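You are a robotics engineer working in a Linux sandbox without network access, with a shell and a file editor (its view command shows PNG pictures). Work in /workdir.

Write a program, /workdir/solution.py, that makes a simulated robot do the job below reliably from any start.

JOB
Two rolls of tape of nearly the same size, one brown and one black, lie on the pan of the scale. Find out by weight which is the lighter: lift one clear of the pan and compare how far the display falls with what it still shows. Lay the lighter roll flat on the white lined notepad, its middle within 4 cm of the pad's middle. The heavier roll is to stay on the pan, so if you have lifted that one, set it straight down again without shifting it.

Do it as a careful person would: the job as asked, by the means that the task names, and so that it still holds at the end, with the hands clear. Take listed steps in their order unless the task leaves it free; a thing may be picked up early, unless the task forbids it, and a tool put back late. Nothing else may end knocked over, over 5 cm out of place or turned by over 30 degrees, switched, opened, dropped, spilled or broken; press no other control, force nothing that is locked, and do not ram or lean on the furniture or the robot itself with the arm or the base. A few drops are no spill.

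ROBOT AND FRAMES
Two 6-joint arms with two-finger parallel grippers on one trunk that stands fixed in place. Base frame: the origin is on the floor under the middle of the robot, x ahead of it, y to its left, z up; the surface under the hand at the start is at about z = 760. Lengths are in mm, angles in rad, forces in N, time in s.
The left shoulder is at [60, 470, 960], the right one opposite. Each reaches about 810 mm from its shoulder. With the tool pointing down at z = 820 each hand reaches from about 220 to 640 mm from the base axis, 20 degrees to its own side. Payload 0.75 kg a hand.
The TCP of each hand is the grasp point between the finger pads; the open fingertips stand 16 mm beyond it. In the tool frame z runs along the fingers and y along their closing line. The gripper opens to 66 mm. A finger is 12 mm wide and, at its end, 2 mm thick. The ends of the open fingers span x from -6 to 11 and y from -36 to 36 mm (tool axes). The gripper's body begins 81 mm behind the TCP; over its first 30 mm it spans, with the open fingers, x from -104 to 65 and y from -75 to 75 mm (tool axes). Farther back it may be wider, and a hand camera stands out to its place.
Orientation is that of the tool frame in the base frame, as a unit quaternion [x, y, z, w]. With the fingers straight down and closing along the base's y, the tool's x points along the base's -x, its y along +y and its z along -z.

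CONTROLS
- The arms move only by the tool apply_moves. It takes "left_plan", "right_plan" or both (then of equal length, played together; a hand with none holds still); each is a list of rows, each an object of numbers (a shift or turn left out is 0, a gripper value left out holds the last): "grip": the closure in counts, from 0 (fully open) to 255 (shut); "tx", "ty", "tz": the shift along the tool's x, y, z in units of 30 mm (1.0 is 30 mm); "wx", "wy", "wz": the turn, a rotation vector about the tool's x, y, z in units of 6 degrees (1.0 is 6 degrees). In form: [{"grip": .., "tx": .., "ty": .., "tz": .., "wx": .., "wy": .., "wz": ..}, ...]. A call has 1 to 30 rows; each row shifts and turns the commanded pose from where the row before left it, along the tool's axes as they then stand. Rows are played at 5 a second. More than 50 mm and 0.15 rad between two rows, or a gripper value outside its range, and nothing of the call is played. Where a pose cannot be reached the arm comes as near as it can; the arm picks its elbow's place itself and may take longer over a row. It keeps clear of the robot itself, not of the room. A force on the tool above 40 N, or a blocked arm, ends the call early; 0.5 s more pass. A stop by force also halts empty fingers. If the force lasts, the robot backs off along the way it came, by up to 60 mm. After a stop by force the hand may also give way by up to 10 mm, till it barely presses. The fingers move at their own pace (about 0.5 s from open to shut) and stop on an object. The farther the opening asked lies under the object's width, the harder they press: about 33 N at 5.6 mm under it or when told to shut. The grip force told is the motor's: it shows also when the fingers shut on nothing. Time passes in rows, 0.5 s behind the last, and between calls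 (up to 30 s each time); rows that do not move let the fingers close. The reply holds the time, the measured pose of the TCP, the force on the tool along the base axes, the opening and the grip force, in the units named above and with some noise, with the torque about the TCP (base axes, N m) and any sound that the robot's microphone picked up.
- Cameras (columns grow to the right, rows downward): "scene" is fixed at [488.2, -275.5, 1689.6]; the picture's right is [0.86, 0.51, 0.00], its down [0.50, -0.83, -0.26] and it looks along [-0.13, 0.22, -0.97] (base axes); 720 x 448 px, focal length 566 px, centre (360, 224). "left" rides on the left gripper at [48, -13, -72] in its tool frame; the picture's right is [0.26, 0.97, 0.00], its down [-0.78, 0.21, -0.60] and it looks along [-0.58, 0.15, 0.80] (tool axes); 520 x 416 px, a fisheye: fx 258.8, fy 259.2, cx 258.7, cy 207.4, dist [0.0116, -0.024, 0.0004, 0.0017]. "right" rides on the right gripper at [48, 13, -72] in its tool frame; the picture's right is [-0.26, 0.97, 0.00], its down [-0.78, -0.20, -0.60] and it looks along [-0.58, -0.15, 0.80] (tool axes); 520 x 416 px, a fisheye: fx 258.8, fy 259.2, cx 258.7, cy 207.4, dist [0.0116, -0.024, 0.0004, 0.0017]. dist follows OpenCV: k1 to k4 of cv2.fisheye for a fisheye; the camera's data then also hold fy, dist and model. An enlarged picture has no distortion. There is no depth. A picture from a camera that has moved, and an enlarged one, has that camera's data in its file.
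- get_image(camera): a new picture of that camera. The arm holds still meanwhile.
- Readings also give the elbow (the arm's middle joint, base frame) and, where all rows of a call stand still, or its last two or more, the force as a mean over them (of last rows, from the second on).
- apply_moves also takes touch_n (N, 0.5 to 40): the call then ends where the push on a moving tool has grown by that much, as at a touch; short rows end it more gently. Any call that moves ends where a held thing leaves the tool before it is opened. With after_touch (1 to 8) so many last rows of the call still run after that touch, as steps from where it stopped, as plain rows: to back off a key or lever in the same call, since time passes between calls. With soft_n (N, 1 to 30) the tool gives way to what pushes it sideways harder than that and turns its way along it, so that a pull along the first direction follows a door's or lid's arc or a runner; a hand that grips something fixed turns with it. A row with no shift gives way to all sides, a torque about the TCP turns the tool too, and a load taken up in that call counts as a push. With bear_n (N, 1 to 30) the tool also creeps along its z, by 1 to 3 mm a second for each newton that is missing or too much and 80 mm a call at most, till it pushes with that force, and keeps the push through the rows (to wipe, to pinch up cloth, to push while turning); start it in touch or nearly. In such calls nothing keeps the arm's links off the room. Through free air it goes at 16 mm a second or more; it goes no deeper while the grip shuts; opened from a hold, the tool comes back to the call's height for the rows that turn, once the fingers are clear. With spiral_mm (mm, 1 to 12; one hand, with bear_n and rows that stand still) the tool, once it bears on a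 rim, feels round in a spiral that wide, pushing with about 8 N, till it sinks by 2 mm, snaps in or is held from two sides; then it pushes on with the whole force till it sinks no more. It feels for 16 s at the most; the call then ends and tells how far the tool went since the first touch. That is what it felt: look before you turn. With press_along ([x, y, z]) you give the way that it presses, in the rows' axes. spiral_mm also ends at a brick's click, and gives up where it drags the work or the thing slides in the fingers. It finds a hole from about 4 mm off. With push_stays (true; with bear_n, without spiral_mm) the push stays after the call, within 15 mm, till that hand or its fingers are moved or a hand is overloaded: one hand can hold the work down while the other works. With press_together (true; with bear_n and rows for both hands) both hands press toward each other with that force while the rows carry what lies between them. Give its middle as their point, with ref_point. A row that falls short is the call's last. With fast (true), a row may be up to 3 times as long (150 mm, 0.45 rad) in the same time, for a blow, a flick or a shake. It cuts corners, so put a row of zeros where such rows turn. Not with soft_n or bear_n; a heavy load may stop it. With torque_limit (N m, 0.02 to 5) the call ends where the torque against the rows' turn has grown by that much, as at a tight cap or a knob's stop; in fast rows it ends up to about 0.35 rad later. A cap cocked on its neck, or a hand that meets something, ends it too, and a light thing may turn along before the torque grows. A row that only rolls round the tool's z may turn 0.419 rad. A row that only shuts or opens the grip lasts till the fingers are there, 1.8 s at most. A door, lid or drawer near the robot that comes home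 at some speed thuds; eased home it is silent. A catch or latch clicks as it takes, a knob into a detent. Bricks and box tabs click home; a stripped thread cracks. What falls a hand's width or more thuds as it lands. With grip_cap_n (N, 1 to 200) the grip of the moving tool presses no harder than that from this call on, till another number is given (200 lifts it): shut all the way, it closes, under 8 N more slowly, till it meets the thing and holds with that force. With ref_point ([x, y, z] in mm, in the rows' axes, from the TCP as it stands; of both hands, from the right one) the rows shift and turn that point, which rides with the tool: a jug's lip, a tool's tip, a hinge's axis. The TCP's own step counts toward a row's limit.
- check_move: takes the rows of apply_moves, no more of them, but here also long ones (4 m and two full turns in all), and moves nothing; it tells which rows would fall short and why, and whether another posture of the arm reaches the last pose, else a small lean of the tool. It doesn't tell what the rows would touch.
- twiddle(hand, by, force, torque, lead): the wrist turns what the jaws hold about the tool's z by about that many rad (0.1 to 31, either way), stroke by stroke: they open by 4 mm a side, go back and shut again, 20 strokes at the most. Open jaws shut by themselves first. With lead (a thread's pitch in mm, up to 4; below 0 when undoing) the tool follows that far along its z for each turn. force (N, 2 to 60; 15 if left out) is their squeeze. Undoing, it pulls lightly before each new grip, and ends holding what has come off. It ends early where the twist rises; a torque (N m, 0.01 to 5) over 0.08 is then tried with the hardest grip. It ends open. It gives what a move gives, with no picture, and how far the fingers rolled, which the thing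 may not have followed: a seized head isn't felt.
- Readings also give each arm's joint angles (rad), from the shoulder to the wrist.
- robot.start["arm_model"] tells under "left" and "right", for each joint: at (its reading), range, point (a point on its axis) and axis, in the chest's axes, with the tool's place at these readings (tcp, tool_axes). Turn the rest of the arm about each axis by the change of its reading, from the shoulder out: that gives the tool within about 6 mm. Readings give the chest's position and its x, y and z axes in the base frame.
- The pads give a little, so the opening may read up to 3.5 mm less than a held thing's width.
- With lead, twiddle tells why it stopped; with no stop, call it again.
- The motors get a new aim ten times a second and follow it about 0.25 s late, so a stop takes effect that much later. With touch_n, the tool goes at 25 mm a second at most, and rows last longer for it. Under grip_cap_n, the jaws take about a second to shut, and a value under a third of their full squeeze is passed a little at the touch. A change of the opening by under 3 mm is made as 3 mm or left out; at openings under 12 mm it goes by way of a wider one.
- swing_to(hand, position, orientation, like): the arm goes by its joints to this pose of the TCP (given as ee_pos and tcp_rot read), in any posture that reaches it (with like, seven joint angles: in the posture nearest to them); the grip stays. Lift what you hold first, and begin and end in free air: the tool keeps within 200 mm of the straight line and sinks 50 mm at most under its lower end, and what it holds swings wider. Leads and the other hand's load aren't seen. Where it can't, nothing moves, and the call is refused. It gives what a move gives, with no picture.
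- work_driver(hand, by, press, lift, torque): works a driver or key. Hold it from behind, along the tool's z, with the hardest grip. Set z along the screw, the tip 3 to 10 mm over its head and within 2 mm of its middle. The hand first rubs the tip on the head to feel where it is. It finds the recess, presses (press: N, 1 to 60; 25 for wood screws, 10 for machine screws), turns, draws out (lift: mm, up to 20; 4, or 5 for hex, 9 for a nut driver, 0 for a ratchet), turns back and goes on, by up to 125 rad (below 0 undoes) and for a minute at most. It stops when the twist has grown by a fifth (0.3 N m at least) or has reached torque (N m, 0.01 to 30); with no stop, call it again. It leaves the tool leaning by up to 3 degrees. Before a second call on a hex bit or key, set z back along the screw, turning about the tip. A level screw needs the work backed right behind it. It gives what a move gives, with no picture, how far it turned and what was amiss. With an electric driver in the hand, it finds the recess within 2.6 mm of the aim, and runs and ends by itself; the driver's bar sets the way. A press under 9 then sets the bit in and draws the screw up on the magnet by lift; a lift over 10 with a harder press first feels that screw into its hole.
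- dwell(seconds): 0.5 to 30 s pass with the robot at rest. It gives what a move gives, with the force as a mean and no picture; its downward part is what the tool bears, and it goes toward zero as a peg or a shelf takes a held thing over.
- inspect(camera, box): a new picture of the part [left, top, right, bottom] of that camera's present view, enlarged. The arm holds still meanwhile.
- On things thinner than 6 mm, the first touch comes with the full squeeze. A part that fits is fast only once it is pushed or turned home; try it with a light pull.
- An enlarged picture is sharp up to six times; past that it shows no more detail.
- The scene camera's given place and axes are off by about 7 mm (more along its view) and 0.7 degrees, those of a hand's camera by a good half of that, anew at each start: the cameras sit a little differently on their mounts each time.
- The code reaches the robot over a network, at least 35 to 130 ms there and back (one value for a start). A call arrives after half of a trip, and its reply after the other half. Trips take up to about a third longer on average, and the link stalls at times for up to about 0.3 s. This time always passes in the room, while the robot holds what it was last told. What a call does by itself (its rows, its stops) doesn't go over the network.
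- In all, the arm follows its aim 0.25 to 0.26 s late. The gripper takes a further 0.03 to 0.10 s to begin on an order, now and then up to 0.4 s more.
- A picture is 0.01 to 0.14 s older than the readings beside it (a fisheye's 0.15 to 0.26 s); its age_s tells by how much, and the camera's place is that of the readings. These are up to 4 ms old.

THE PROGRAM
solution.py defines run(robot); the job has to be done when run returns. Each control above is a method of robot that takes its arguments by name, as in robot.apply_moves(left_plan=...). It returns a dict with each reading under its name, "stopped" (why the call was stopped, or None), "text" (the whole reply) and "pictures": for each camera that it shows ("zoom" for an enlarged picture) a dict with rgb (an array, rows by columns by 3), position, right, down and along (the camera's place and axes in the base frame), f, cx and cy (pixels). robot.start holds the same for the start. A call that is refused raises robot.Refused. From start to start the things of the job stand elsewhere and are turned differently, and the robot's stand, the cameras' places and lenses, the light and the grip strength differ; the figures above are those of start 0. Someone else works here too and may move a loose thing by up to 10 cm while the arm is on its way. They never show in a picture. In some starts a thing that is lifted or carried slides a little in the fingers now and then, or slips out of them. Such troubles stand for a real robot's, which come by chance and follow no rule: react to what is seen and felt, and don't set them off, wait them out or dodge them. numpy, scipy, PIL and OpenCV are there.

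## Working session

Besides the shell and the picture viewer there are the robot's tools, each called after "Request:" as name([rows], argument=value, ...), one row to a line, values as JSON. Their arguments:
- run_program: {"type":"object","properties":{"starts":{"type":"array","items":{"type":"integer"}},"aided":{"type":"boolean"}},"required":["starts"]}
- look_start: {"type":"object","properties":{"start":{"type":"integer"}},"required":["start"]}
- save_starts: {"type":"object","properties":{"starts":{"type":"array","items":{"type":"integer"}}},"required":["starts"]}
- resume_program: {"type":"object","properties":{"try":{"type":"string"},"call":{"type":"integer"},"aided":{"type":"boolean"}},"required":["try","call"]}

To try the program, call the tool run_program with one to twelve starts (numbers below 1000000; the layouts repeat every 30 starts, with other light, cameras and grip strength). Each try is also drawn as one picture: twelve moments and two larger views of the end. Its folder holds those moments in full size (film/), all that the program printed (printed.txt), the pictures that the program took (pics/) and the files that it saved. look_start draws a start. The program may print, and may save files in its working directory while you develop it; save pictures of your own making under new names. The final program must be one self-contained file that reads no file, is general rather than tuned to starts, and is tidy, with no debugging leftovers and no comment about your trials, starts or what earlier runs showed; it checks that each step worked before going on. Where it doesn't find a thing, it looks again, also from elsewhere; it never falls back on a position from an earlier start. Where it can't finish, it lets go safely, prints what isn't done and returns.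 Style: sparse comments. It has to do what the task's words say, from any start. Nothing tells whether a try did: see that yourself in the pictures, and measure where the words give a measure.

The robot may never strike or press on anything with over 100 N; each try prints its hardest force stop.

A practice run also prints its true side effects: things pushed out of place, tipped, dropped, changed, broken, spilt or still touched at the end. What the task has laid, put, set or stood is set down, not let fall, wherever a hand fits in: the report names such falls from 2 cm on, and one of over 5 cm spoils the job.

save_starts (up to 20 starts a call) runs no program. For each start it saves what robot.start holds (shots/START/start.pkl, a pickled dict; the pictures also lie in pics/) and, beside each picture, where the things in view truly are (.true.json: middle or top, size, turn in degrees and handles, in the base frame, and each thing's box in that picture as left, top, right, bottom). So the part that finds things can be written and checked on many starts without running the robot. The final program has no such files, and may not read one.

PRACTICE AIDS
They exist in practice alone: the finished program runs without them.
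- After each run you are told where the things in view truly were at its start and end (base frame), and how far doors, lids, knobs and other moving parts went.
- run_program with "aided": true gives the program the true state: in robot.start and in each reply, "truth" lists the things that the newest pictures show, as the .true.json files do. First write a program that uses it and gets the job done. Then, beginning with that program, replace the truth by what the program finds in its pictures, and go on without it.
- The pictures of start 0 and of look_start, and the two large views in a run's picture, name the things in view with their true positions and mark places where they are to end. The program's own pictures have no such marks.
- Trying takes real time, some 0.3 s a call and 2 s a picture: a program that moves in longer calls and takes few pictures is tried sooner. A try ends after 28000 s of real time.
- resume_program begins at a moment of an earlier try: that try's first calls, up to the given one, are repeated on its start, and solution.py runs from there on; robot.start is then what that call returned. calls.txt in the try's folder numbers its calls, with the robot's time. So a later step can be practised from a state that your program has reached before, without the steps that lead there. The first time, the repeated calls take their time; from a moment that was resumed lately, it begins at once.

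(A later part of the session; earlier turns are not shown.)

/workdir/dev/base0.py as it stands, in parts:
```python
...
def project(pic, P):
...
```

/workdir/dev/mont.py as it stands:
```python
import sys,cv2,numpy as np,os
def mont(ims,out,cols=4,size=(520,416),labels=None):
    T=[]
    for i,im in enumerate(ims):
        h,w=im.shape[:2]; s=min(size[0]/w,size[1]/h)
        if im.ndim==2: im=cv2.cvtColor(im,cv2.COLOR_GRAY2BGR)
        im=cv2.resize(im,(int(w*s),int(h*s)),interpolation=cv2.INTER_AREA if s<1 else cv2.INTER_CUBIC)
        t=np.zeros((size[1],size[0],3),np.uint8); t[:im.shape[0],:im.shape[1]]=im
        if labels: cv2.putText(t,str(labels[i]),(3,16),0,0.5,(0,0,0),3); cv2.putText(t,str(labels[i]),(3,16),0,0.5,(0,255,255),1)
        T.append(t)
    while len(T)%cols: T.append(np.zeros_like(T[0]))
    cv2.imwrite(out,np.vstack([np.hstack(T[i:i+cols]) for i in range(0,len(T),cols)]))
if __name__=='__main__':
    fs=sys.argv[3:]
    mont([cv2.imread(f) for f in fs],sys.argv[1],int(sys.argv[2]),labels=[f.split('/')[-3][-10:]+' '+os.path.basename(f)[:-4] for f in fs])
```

Request:
run_program(starts=[0,3,7], aided=true)

```text
start 0: the program ran to its end; ended at 45 s after 33 calls; force stops 0; side effects: none; picture: runs/005_start0/film.png
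truly, at the start (base frame, mm): brown parcel tape middle [540.0, -203.0, 889.0], turned -90.0 degrees; dispatch pad middle [411.0, -22.0, 764.0], turned -89.0 degrees; parcel scale tare button middle [396.0, -343.0, 824.0], slid to -0.0 (shut 0.0, open 2.0); duct tape middle [540.0, -363.0, 889.0], turned -90.0 degrees; parcel scale middle [540.0, -283.0, 970.0], turned -90.0 degrees; amber parcel tape middle [368.0, 279.0, 782.0], turned -90.0 degrees; shipping label middle [555.0, 65.0, 761.0], its own corners [[514.0, 2.0, 761.0], [590.0, -2.0, 761.0], [596.0, 128.0, 761.0], [520.0, 132.0, 761.0]], 100% lying open; mat grip pack middle [513.0, 251.0, 776.0], turned -93.0 degrees; mat grip pack middle [511.0, 296.0, 776.0], turned -93.0 degrees; black divider board middle [522.0, 347.0, 835.0], turned -112.0 degrees
truly, at the end (base frame, mm): brown parcel tape middle [540.0, -203.0, 889.0], turned -90.0 degrees; dispatch pad middle [411.0, -22.0, 764.0], turned -89.0 degrees; parcel scale middle [540.0, -283.0, 970.0], turned -90.0 degrees; duct tape middle [540.0, -363.0, 889.0], turned -90.0 degrees; parcel scale tare button middle [396.0, -343.0, 824.0], slid to -0.0 (shut 0.0, open 2.0); shipping label middle [555.0, 65.0, 761.0], its own corners [[514.0, 2.0, 761.0], [590.0, -2.0, 761.0], [596.0, 128.0, 761.0], [520.0, 132.0, 761.0]], 100% lying open; amber parcel tape middle [368.0, 279.0, 782.0], turned -90.0 degrees; mat grip pack middle [513.0, 251.0, 776.0], turned -93.0 degrees; mat grip pack middle [511.0, 296.0, 776.0], turned -93.0 degrees; black divider board middle [522.0, 347.0, 835.0], turned -112.0 degrees
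truly, parts that move: parcel scale tare button slides from 0 (shut) to 2 (open) mm: -0 at the start, -0 to -0 on the way, -0 at the end
-0.2  0.3  0.2] None
(-60, 0, 0) dq [  85. -122.  216.  -51.  -57.  113.] lag [  5. -31.   8.  -1.  -2.   5.] plag [-3.6 -0.  11.6] F [12.9, 11.2, 1.7] fkerr [ 0.   0.  -0.5] None
(0, 0, 0) dq [ -83.  111. -200.   47.   54. -108.] lag [ -3.  11. -10.   2.   1.  -4.] plag [ 2.3  0.7 -2.2] F [-13.7, -8.9, -4.9] fkerr [-0.4  0.  -0.3] None
(0, -60, 0) dq [-119.  -68.  138.   62.  -47. -142.] lag [ -1. -32.  12.  -1.  -6.  -0.] plag [-2.5 -2.1 11.5] F [14.2, 9.1, 2.5] fkerr [-0.3 -0.  -0.3] None
(0, 0, 0) dq [ 117.   70. -128.  -58.   36.  140.] lag [ -1.   9. -20.  -2.  12.  -2.] plag [2.4 1.2 1.5] F [-13.1, -10.1, -4.2] fkerr [-0.3  0.1 -0.5] None
(0.2, 0, 0) dq [  85.   33.  -47. -262.   82.  211.] lag [  1.   8. -10.  -4.   6.   5.] plag [ 1.1  0.9 -0.5] F [-11.4, -12.5, -4.6] fkerr [-0.3  0.2  0.3] None
(0, 0, 0) dq [ -83.    2.   21.  255.  -64. -213.] lag [ -3. -26.   6.   5.  -6.   0.] plag [-0.7 -1.2 11.1] F [14.4, 11.3, 3.1] fkerr [-0.1 -0.  -0.9] None
(0, 0.2, 0) dq [  -9.   96. -230.   37.  298.  -26.] lag [ -5.   9. -11.   7.   9.  -5.] plag [ 1.4 -0.2 -1.5] F [-16.4, -10.9, -5.6] fkerr [ 0.1  0.1 -0.2] None
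(0, 0, 0) dq [   5.  -84.  214.  -35. -286.   25.] lag [  1. -38.  22.   3. -18.   1.] plag [-3.3 -0.7 13.2] F [15.2, 10.2, 2.5] fkerr [-0.1  0.1 -0.1] None
(0, 0, 0.2) dq [  0.  -9.  18.  -2. -17. 195.] lag [  1. -29.   4.   6.  -1.   6.] plag [-2.2 -0.  13.7] F [13.5, 9.6, -0.8] fkerr [ 0.1 -0.2 -0.2] None
(0, 0, 0) dq [   0.   -3.    3.    3.    0. -187.] lag [  1. -26.   1.   2.  -1.  -7.] plag [-1.3 -0.3 13.7] F [10.1, 6.9, -1.8] fkerr [ 0.  -0.6  0.2] None
step 5
dq [   2.  -11. -283.    6.  293.  -24.] lag [ -1. -18. -13.   6.   5.  -4.] plag [-1.8 -0.1 14.2] F [-4.7, -4.1, -8.6] fkerr [-0.4  0.2  0.3] None
dq [   0.    0.  271.   -6. -285.   14.] lag [ -1. -15.  13.   2.  -9.   3.] plag [-1.3 -1.2  4. ] F [9.8, 6.8, 4.1] fkerr [ 0.2 -0.1  0.2] None
step 45
dq [   0.   -1. -283.    6.  290.  -14.] lag [ -1. -17.  -1.   6.   0.  -4.] plag [-2.1 -0.4  9.2] F [-5.6, -5.3, -7.3] fkerr [-0.1  0.3 -0.1] None
dq [   2.    0.  283.   -7. -284.   19.] lag [ -3. -14.  13.   3. -15.  -1.] plag [-0.3 -0.9  3.5] F [10.6, 7.7, 3.4] fkerr [-0.2  0.2 -0.3] None
hold
dq [   1.   -2. -157.    3.  176.   -9.] lag [ -4. -25. -11.   7.   3.  -7.] plag [-0.4 -1.  16.6] F [1.8, 0.7, -7.8] fkerr [-0.1  0.1 -0.7] None
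dq [   0.   -2.  173.   -2. -187.    6.] lag [ -4. -10.  -3.   2.  -4.   1.] plag [ 1.5 -0.7  6.8] F [9.6, 7.7, 3.0] fkerr [-0.3 -0.1 -0. ] None

start 3: the program ran to its end; ended at 43 s after 33 calls; force stops 0; side effects: none; picture: runs/005_start3/film.png
truly, at the start (base frame, mm): brown parcel tape middle [440.0, -100.0, 889.0], turned -90.0 degrees; dispatch pad middle [310.0, 110.0, 764.0], turned -90.0 degrees; duct tape middle [440.0, -260.0, 889.0], turned -90.0 degrees; parcel scale tare button middle [296.0, -240.0, 824.0], slid to -0.0 (shut 0.0, open 2.0); parcel scale middle [440.0, -180.0, 970.0], turned -90.0 degrees; amber parcel tape middle [268.0, 329.0, 782.0], turned -90.0 degrees; shipping label middle [455.0, 115.0, 761.0], its own corners [[414.0, 52.0, 761.0], [490.0, 48.0, 761.0], [496.0, 178.0, 761.0], [420.0, 182.0, 761.0]], 100% lying open; mat grip pack middle [413.0, 301.0, 776.0], turned -93.0 degrees; black divider board middle [422.0, 397.0, 835.0], turned -111.0 degrees; mat grip pack middle [411.0, 346.0, 776.0], turned -93.0 degrees; mat grip pack middle [419.0, 345.0, 768.0], turned -93.0 degrees
truly, at the end (base frame, mm): brown parcel tape middle [440.0, -100.0, 889.0], turned -90.0 degrees; dispatch pad middle [310.0, 110.0, 764.0], turned -90.0 degrees; parcel scale middle [440.0, -180.0, 970.0], turned -90.0 degrees; duct tape middle [440.0, -260.0, 889.0], turned -90.0 degrees; parcel scale tare button middle [296.0, -240.0, 824.0], slid to -0.0 (shut 0.0, open 2.0); shipping label middle [455.0, 115.0, 761.0], its own corners [[414.0, 52.0, 761.0], [490.0, 48.0, 761.0], [496.0, 178.0, 761.0], [420.0, 182.0, 761.0]], 100% lying open; amber parcel tape middle [268.0, 329.0, 782.0], turned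 -90.0 degrees; mat grip pack middle [413.0, 301.0, 776.0], turned -93.0 degrees; black divider board middle [422.0, 397.0, 835.0], turned -111.0 degrees; mat grip pack middle [411.0, 346.0, 776.0], turned -93.0 degrees; mat grip pack middle [419.0, 345.0, 768.0], turned -93.0 degrees
truly, parts that move: parcel scale tare button slides from 0 (shut) to 2 (open) mm: -0 at the start, -0 to -0 on the way, -0 at the end
g [ 0.  -0.3 -7.5] F [0.6, 0.8, 5.8] fkerr [-0.2  0.1  0.2] None
(-60, 0, 0) dq [118. -71. 154. -66. -31. 152.] lag [  3. -28.   9.   0. -10.   2.] plag [-1.8 -0.9 10.1] F [9.0, 15.2, 2.5] fkerr [ 0.2 -0.6 -0.9] None
(0, 0, 0) dq [-115.   68. -138.   61.   24. -145.] lag [-4. 12. -5.  4. -3. -5.] plag [ 2.3  1.2 -3.6] F [-9.9, -13.2, -4.2] fkerr [0.  0.  0.2] None
(0, -60, 0) dq [ -94. -112.  193.   47.  -59. -112.] lag [ -3. -27.  10.   3.  -8.  -3.] plag [-0.1 -2.4  9.8] F [10.5, 14.1, 1.3] fkerr [ 0.6 -0.1  0.5] None
(0, 0, 0) dq [  87.  112. -192.  -42.   57.  103.] lag [ 3. 12. -6. -1. -1.  4.] plag [ 0.5  2.7 -3.1] F [-10.4, -12.4, -5.3] fkerr [ 0.4 -0.1  0.4] None
(0.2, 0, 0) dq [  89.   40.  -45. -258.   86.  220.] lag [ 3.  6.  0. -9. -5.  8.] plag [ 0.3  1.3 -2.6] F [-8.1, -14.9, -4.6] fkerr [-0.1 -0.1 -0.2] None
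(0, 0, 0) dq [ -80.   -2.   30.  250.  -80. -204.] lag [ -6. -26.   9.   7.  -7. -12.] plag [-0.2 -2.4 11.2] F [9.1, 15.1, 2.4] fkerr [-0.5 -0.1  0.5] None
(0, 0.2, 0) dq [ -14.   84. -210.   49.  288.  -47.] lag [ -4.  15. -14.   3.   9.  -2.] plag [ 2.   1.  -3.2] F [-11.6, -14.1, -5.2] fkerr [-0.4  0.4 -0. ] None
(0, 0, 0) dq [   9.  -77.  201.  -42. -276.   35.] lag [ -1. -33.  18.  -0. -19.   0.] plag [-1.3 -1.  11.8] F [12.8, 15.2, 2.8] fkerr [-0.3  0.5 -0.2] None
(0, 0, 0.2) dq [  0.  -5.  12.   1. -14. 192.] lag [ -1. -28.   6.  -1.  -5.   8.] plag [-1.  -1.1 12.4] F [8.2, 9.9, -1.6] fkerr [-0.5  0.2 -0.4] None
(0, 0, 0) dq [   0.   -2.    0.    2.    0. -189.] lag [ -1. -26.   6.  -3.  -5.  -3.] plag [-0.7 -1.2 12.4] F [11.1, 15.7, 1.8] fkerr [-0.5  0.2  0.6] None
step 5
dq [   0.  -19. -265.    4.  283.  -26.] lag [ -1. -17. -16.   4.   8.  -2.] plag [-1.1 -0.9 13.9] F [-1.8, -3.1, -8.3] fkerr [-0.1 -0.3 -0.3] None
dq [   0.   -3.  269.   -6. -283.   19.] lag [-1. -4.  2. -1. -5.  4.] plag [0.  0.1 1.5] F [6.9, 7.9, 4.7] fkerr [-0.6 -0.  -0.5] None
step 45
dq [   0.    1. -278.    6.  284.  -15.] lag [ -1. -15.  -7.   4.   7.  -6.] plag [-1.6 -1.2  9.9] F [-2.6, -4.1, -6.9] fkerr [-0.   0.2  0. ] None
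dq [   0.   -1.  271.   -7. -279.   17.] lag [ -1.  -4.   9.  -0. -10.   2.] plag [-0.2  0.1 -0.8] F [6.5, 8.1, 3.9] fkerr [-0.2  0.5 -0.5] None
hold
dq [   0.   -2. -163.    5.  182.  -14.] lag [ -1. -20.  -4.   3.   0.  -1.] plag [-1.2 -0.9 11.8] F [-1.2, -0.6, -7.7] fkerr [-0.3 -0.2  0.2] None
dq [   0.    0.  173.   -4. -189.   11.] lag [-1. -2. -1. -1. -3.  5.] plag [0.6 0.7 1.3] F [4.9, 7.6, 4.3] fkerr [-0.2  0.3 -0.6] None

start 7: the program ran to its end; ended at 43 s after 33 calls; force stops 0; side effects: none; picture: runs/005_start7/film.png
truly, at the start (base frame, mm): brown parcel tape middle [590.0, -167.0, 889.0], turned -90.0 degrees; dispatch pad middle [429.0, 20.0, 764.0], turned 19.0 degrees; parcel scale tare button middle [446.0, -307.0, 824.0], slid to -0.0 (shut 0.0, open 2.0); duct tape middle [590.0, -327.0, 889.0], turned -90.0 degrees; parcel scale middle [590.0, -247.0, 970.0], turned -90.0 degrees; amber parcel tape middle [418.0, 329.0, 782.0], turned -90.0 degrees
truly, at the end (base frame, mm): brown parcel tape middle [590.0, -167.0, 889.0], turned -90.0 degrees; dispatch pad middle [429.0, 20.0, 764.0], turned 19.0 degrees; parcel scale middle [590.0, -247.0, 970.0], turned -90.0 degrees; duct tape middle [590.0, -327.0, 889.0], turned -90.0 degrees; parcel scale tare button middle [446.0, -307.0, 824.0], slid to -0.0 (shut 0.0, open 2.0); shipping label middle [605.0, 115.0, 761.0], its own corners [[564.0, 52.0, 761.0], [640.0, 48.0, 761.0], [646.0, 178.0, 761.0], [570.0, 182.0, 761.0]], 100% lying open; amber parcel tape middle [418.0, 329.0, 782.0], turned -90.0 degrees
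truly, parts that move: parcel scale tare button slides from 0 (shut) to 2 (open) mm: -0 at the start, -0 to -0 on the way, -0 at the end
 fkerr [ 0.1 -0.1  0.2] None
(-60, 0, 0) dq [  78. -169.  283.  -43. -101.  101.] lag [  0. -37.  15.   0.  -8.  -1.] plag [-2.1 -1.7 15. ] F [17.6, 14.4, 2.7] fkerr [ 0.2  0.2 -0.3] None
(0, 0, 0) dq [ -73.  131. -260.   38.   94.  -93.] lag [ -6.  12. -16.   4.   1.  -7.] plag [ 3.8  0.1 -1.8] F [-20.2, -14.4, -6.7] fkerr [-0.2  0.2 -0.6] None
(0, -60, 0) dq [-107.  -86.  192.   49.  -80. -117.] lag [ -1. -34.   8.   3.  -5.  -3.] plag [-1.6 -1.5 16.6] F [20.6, 12.6, 3.4] fkerr [-0.1 -0.5  0.1] None
(0, 0, 0) dq [ 102.   84. -194.  -44.   82.  110.] lag [ -1.  14. -14.  -1.  -1.   0.] plag [ 2.4  2.1 -2.2] F [-19.6, -14.6, -7.9] fkerr [-0.5  0.5  0.7] None
(0.2, 0, 0) dq [  76.   44.  -55. -242.   72.  168.] lag [ 0.  5. -6. -4. -3.  0.] plag [ 1.5  1.1 -1.1] F [-19.6, -16.0, -6.9] fkerr [-0.4  0.4 -0.8] None
(0, 0, 0) dq [ -75.    0.   26.  237.  -60. -166.] lag [ -2. -30.  15.   4. -13.  -2.] plag [-1.1 -1.1 12.5] F [14.1, 10.2, 4.0] fkerr [ 0.1 -0.  -0.3] None
(0, 0.2, 0) dq [  -7.  167. -381.   33.  382.  -23.] lag [-3.  7. -5.  2.  1. -3.] plag [ 1.5 -0.5 -2. ] F [-26.0, -18.3, -9.7] fkerr [0.  0.2 0.2] None
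(0, 0, 0) dq [   2. -157.  381.  -23. -382.   14.] lag [  3. -40.  15.  -6. -13.   7.] plag [-2.1 -0.2 18.6] F [25.1, 17.9, 4.6] fkerr [-0.   0.1 -0.2] None
(0, 0, 0.2) dq [  0.  -3.   5.  -3.  -7. 198.] lag [  3. -37.  10.  -3.  -6.   9.] plag [-2.2 -0.2 18.3] F [19.7, 13.8, 1.7] fkerr [ 0.4 -0.2 -0. ] None
(0, 0, 0) dq [   2.    0.    3.   -2.   -3. -185.] lag [  1. -37.   7.  -1.  -3.  -6.] plag [-2.  -0.6 18.4] F [16.9, 12.3, 2.2] fkerr [ 0.1  0.  -0.8] None
step 5
dq [   0.   35. -422.    4.  356.  -21.] lag [ 2.  5. -8.  1.  2. -5.] plag [ 0.4  1.2 -0.9] F [-25.2, -18.1, -14.7] fkerr [ 0.1 -0.2 -0.9] None
dq [   2.  -34.  415.   -2. -349.   15.] lag [ -1. -38.  14.  -3. -10.   0.] plag [-2.  -1.1 17.5] F [23.3, 17.2, 4.1] fkerr [-0.7  0.8 -0.2] None
step 45
dq [  -2.   37. -424.    3.  351.  -17.] lag [ 1.  2.  0. -0. -0. -3.] plag [ 0.1  0.6 -1.1] F [-23.5, -16.7, -13.7] fkerr [ 0.3 -0.2  0.2] None
dq [  -2.  -30.  423.   -1. -351.   10.] lag [  3. -45.  15.  -5. -10.   7.] plag [-2.9 -0.5 21. ] F [23.4, 18.2, 3.1] fkerr [-0.2  0.  -0.5] None
hold
dq [   2.   -7. -215.    0.  202.   -1.] lag [  1. -13. -13.  -0.   6.  -5.] plag [-1.   0.7 12.1] F [-10.7, -7.6, -9.0] fkerr [-0.   0.5  0.1] None
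dq [   0.   -7.  232.   -2. -211.    8.] lag [  1. -31.  -2.  -3.  -1.   0.] plag [-0.5 -0.2 19.5] F [21.5, 14.4, 3.1] fkerr [ 0.1 -0.2  0.6] None
```

```bash
cd /workdir; for s in 0 7; do cut -c1-150 runs/005_start$s/printed.txt | sed 's/fkerr.*//' | head -20; done
```

```text
start t 0.0 right [368.4, -297.2, 1066.1] [-0.001, 1.0, -0.003, -0.005] F [0.0, -1.0, 0.5] w 66.0 0.0 None ['scene', 'right', 'left']
dq [ 133.  300. -125.  -72. -609. -337.] lag [  1.  16. -17.   2.  -8.  -9.] plag [ 3.9  4.3 -1.6] F [-11.6, -9.8, -4.1] 
(0, 0, 60) dq [   2.    2. -194.    7.  185.  -21.] lag [-1.  1. -4.  2.  1. -2.] plag [0.5 0.2 1.1] F [-12.6, -8.4, -7.8] 
(0, 0, 0) dq [   0.   15.  159.   -3. -184.   11.] lag [-1. -1. 18. -2. -9.  1.] plag [-1.6 -2.  -5.8] F [2.0, 0.9, 6.3] 
(0, 0, 10) dq [ 0.  0. -4.  0. 20.  0.] lag [-1. -6. -4. -0.  2. -1.] plag [ 0.3 -0.1  4.7] F [-10.2, -7.1, -6.0] 
(0, 0, 20) dq [  0.   0. -22.   0.  27.  -2.] lag [ -1. -10. -10.   1.   7.  -2.] plag [ 0.5 -0.   8.3] F [-8.3, -6.1, -5.9] 
(0, 0, 30) dq [  0.   0. -27.   0.  32.  -2.] lag [ -1. -13. -13.   2.   7.  -2.] plag [ 0.5  0.1 10.8] F [-6.3, -5.2, -7.9] 
(0, 0, 40) dq [  0.   0. -36.   2.  35.  -3.] lag [ -1. -14.  -7.   1.   4.  -1.] plag [-0.4 -0.4  9.4] F [-7.9, -4.6, -7.2] 
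(0, 0, 50) dq [  0.  -1. -26.   1.  31.  -2.] lag [ -1. -14. -14.   1.   6.  -2.] plag [ 0.  -0.  11.6] F [-5.7, -4.0, -7.6] 
(0, 0, 50) dq [ 0.  0. -2.  0.  0.  0.] lag [ -1. -14. -12.   1.   6.  -2.] plag [-0.1 -0.1 11.1] F [-5.0, -3.8, -7.8] 
(0, 0, 50) dq [ 0.  0. -2.  0.  0.  0.] lag [ -1. -14. -10.   1.   6.  -2.] plag [-0.2 -0.  10.8] F [-5.2, -2.8, -7.5] 
(0, 0, 40) dq [  0.   0.  14.   0. -17.   0.] lag [ -1. -14.   9.   0. -10.   1.] plag [-1.1 -0.7  4.1] F [10.4, 8.2, 5.0] 
(0, 0, 30) dq [  0.   0.  31.   0. -33.   0.] lag [ -1. -12.   9.  -1.  -9.   3.] plag [-0.6 -0.5  3.9] F [10.5, 7.6, 5.7] 
(0, 0, 20) dq [  0.   0.  32.  -1. -34.   5.] lag [-1. -9.  6. -1. -7.  0.] plag [-0.2 -0.1  3.1] F [11.2, 7.2, 4.5] 
(0, 0, 10) dq [  0.   0.  30.   0. -36.   0.] lag [-1. -5.  3. -2. -3.  3.] plag [-0.2 -0.7  1.6] F [6.6, 6.0, 5.0] 
(0, 0, 0) dq [  0.   0.  22.  -2. -30.   4.] lag [-1. -0.  8. -2. -4.  1.] plag [-0.7 -0.9 -2.3] F [4.5, 2.4, 5.8] 
(0, 0, 0) dq [ 0.  0.  2.  0. -2.  0.] lag [-1. -0.  6. -2. -2.  1.] plag [-0.6 -0.9 -1.9] F [4.7, 4.5, 5.8] 
(0, 0, 0) dq [0. 0. 0. 0. 0. 0.] lag [-1. -0.  6. -2. -2.  1.] plag [-0.6 -0.8 -1.8] F [2.3, 3.0, 4.6] 
(-60, 0, 0) dq [  85. -122.  216.  -51.  -57.  113.] lag [  5. -31.   8.  -1.  -2.   5.] plag [-3.6 -0.  11.6] F [12.9, 11.2, 1.7] 
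(0, 0, 0) dq [ -83.  111. -200.   47.   54. -108.] lag [ -3.  11. -10.   2.   1.  -4.] plag [ 2.3  0.7 -2.2] F [-13.7, -8.9, -4.9] 
start t 0.0 right [353.2, -224.0, 1065.3] [-0.001, 1.0, -0.003, -0.004] F [0.2, -0.1, 0.3] w 65.9 0.1 None ['scene', 'right', 'left']
dq [ -56.  440. -388.  -58. -486. -558.] lag [ -2.   7.   1.   1. -18.  -4.] plag [ 3.4  1.2 -2.3] F [-19.1, -14.3, -6.0] 
(0, 0, 60) dq [   0.   33. -249.    2.  208.  -12.] lag [-2. -1.  6.  4. -8. -5.] plag [ 0.8 -0.2 -1.5] F [-23.5, -17.4, -11.7] 
(0, 0, 0) dq [   0.    4.  232.    0. -211.    7.] lag [ -2. -30.  17.  -1. -15.   1.] plag [-0.7 -2.  11.8] F [19.4, 14.5, 5.3] 
(0, 0, 10) dq [  0.   0. -12.   0.  21.   0.] lag [ -2. -30.  -3.   0.  -3.  -1.] plag [ 0.3 -1.  18.4] F [-6.2, -4.2, -8.5] 
(0, 0, 20) dq [  0.  -2. -32.   0.  31.   0.] lag [ -2. -27.  -7.   1.   0.  -3.] plag [ 0.3 -0.4 19.2] F [-5.8, -3.2, -7.4] 
(0, 0, 30) dq [  0.   0. -31.   0.  33.  -2.] lag [ -2. -24. -14.   2.   3.  -3.] plag [ 0.4 -0.3 19.3] F [-6.9, -5.0, -9.4] 
(0, 0, 40) dq [  0.   0. -44.   0.  39.  -2.] lag [ -2. -19. -12.   2.   0.  -3.] plag [ 0.2  0.  15.4] F [-9.4, -6.3, -9.3] 
(0, 0, 50) dq [  0.   0. -35.   0.  33.  -2.] lag [ -2. -12. -22.   3.   6.  -3.] plag [ 0.8  0.3 14.7] F [-10.0, -7.7, -9.6] 
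(0, 0, 50) dq [ 0. -2. -5.  0.  4.  0.] lag [ -2. -10. -17.   3.   2.  -3.] plag [ 1.   0.5 13. ] F [-10.1, -8.3, -9.4] 
(0, 0, 50) dq [0. 0. 0. 0. 0. 0.] lag [ -2. -10. -17.   3.   2.  -3.] plag [ 0.9  0.4 12.7] F [-9.9, -7.4, -8.7] 
(0, 0, 40) dq [  0.   0.  18.   0. -28.   0.] lag [ -2. -17.  10.   2.  -9.  -1.] plag [-1.4 -1.3  7.5] F [16.2, 12.4, 7.1] 
(0, 0, 30) dq [  0.   0.  40.   0. -35.   0.] lag [ -2. -22.  12.   2. -10.   1.] plag [-1.2 -1.3  9.7] F [17.9, 13.9, 6.9] 
(0, 0, 20) dq [  0.   0.  36.   0. -35.   2.] lag [ -2. -25.  14.   1. -11.   1.] plag [-1.4 -1.4 10.7] F [18.2, 14.0, 6.0] 
(0, 0, 10) dq [ -1.   0.  35.   0. -35.   2.] lag [ -1. -26.  15.   0. -10.   1.] plag [-1.  -1.6 11.6] F [19.1, 13.4, 6.6] 
(0, 0, 0) dq [  0.   0.  37.   0. -35.   2.] lag [ -1. -26.  10.  -1.  -8.   1.] plag [-0.8 -1.3 12.7] F [19.2, 14.3, 4.8] 
(0, 0, 0) dq [ 0.  0.  2.  0. -2.  0.] lag [ -1. -26.   8.  -1.  -6.   1.] plag [-0.7 -1.2 13. ] F [19.4, 14.0, 5.2] 
(0, 0, 0) dq [0. 0. 1. 0. 0. 0.] lag [ -1. -26.   7.  -1.  -6.   1.] plag [-0.6 -1.2 13.1] F [17.1, 12.6, 5.2] 
(-60, 0, 0) dq [  78. -169.  283.  -43. -101.  101.] lag [  0. -37.  15.   0.  -8.  -1.] plag [-2.1 -1.7 15. ] F [17.6, 14.4, 2.7] 
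(0, 0, 0) dq [ -73.  131. -260.   38.   94.  -93.] lag [ -6.  12. -16.   4.   1.  -7.] plag [ 3.8  0.1 -1.8] F [-20.2, -14.4, -6.7] 
```

```bash
cd /workdir; cat > dev/util.py <<'E'
import pickle,json,numpy as np,cv2,sys,glob
sys.path.insert(0,'/workdir/dev')
from mont import mont
def load(s):
    d=pickle.load(open(f'/workdir/shots/{s}/start.pkl','rb'))
    T={}
    for c in ['scene','right','left']:
        for t in json.load(open(f'/workdir/shots/{s}/pics/000_{c}.true.json'))['things']: T[t['name']]=t
    b=np.array(T['brown parcel tape']['centre'])
    return d,dict(brown=b+[0,0,24],black=b+[0,-160,24],pad=np.array(T['dispatch pad']['centre'])+[0,0,4],yaw=T['dispatch pad']['yaw'])
def loadpic(f):
    p=json.load(open(f[:-4]+'.json')); p={k:(np.array(v) if isinstance(v,list) else v) for k,v in p.items()}
    p['rgb']=cv2.imread(f)[...,::-1].copy(); return p
E
cat > dev/t1.py <<'E'
from util import *
from base0 import project
def top(pic,c,half,res):
    g=np.arange(-half,half+res/2,res); X,Y=np.meshgrid(g,g)
    uv=project(pic,np.stack([c[0]+X,c[1]+Y,c[2]+0*X],-1)).astype(np.float32)
    return cv2.remap(pic['rgb'],uv[...,0],uv[...,1],cv2.INTER_CUBIC)
A=[];B=[]
for s in range(40):
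    d,T=load(s); A.append(top(d['pictures']['scene'],T['pad'],125,1)[...,::-1])
    B.append(top(d['pictures']['scene'],T['brown']-[0,80,0],190,1.5)[...,::-1])
mont(A,'dev/a.png',8,(251,251),range(40)); mont(B,'dev/b.png',8,(251,251),range(40))
E
python3 dev/t1.py
```

```text
(no output)
```

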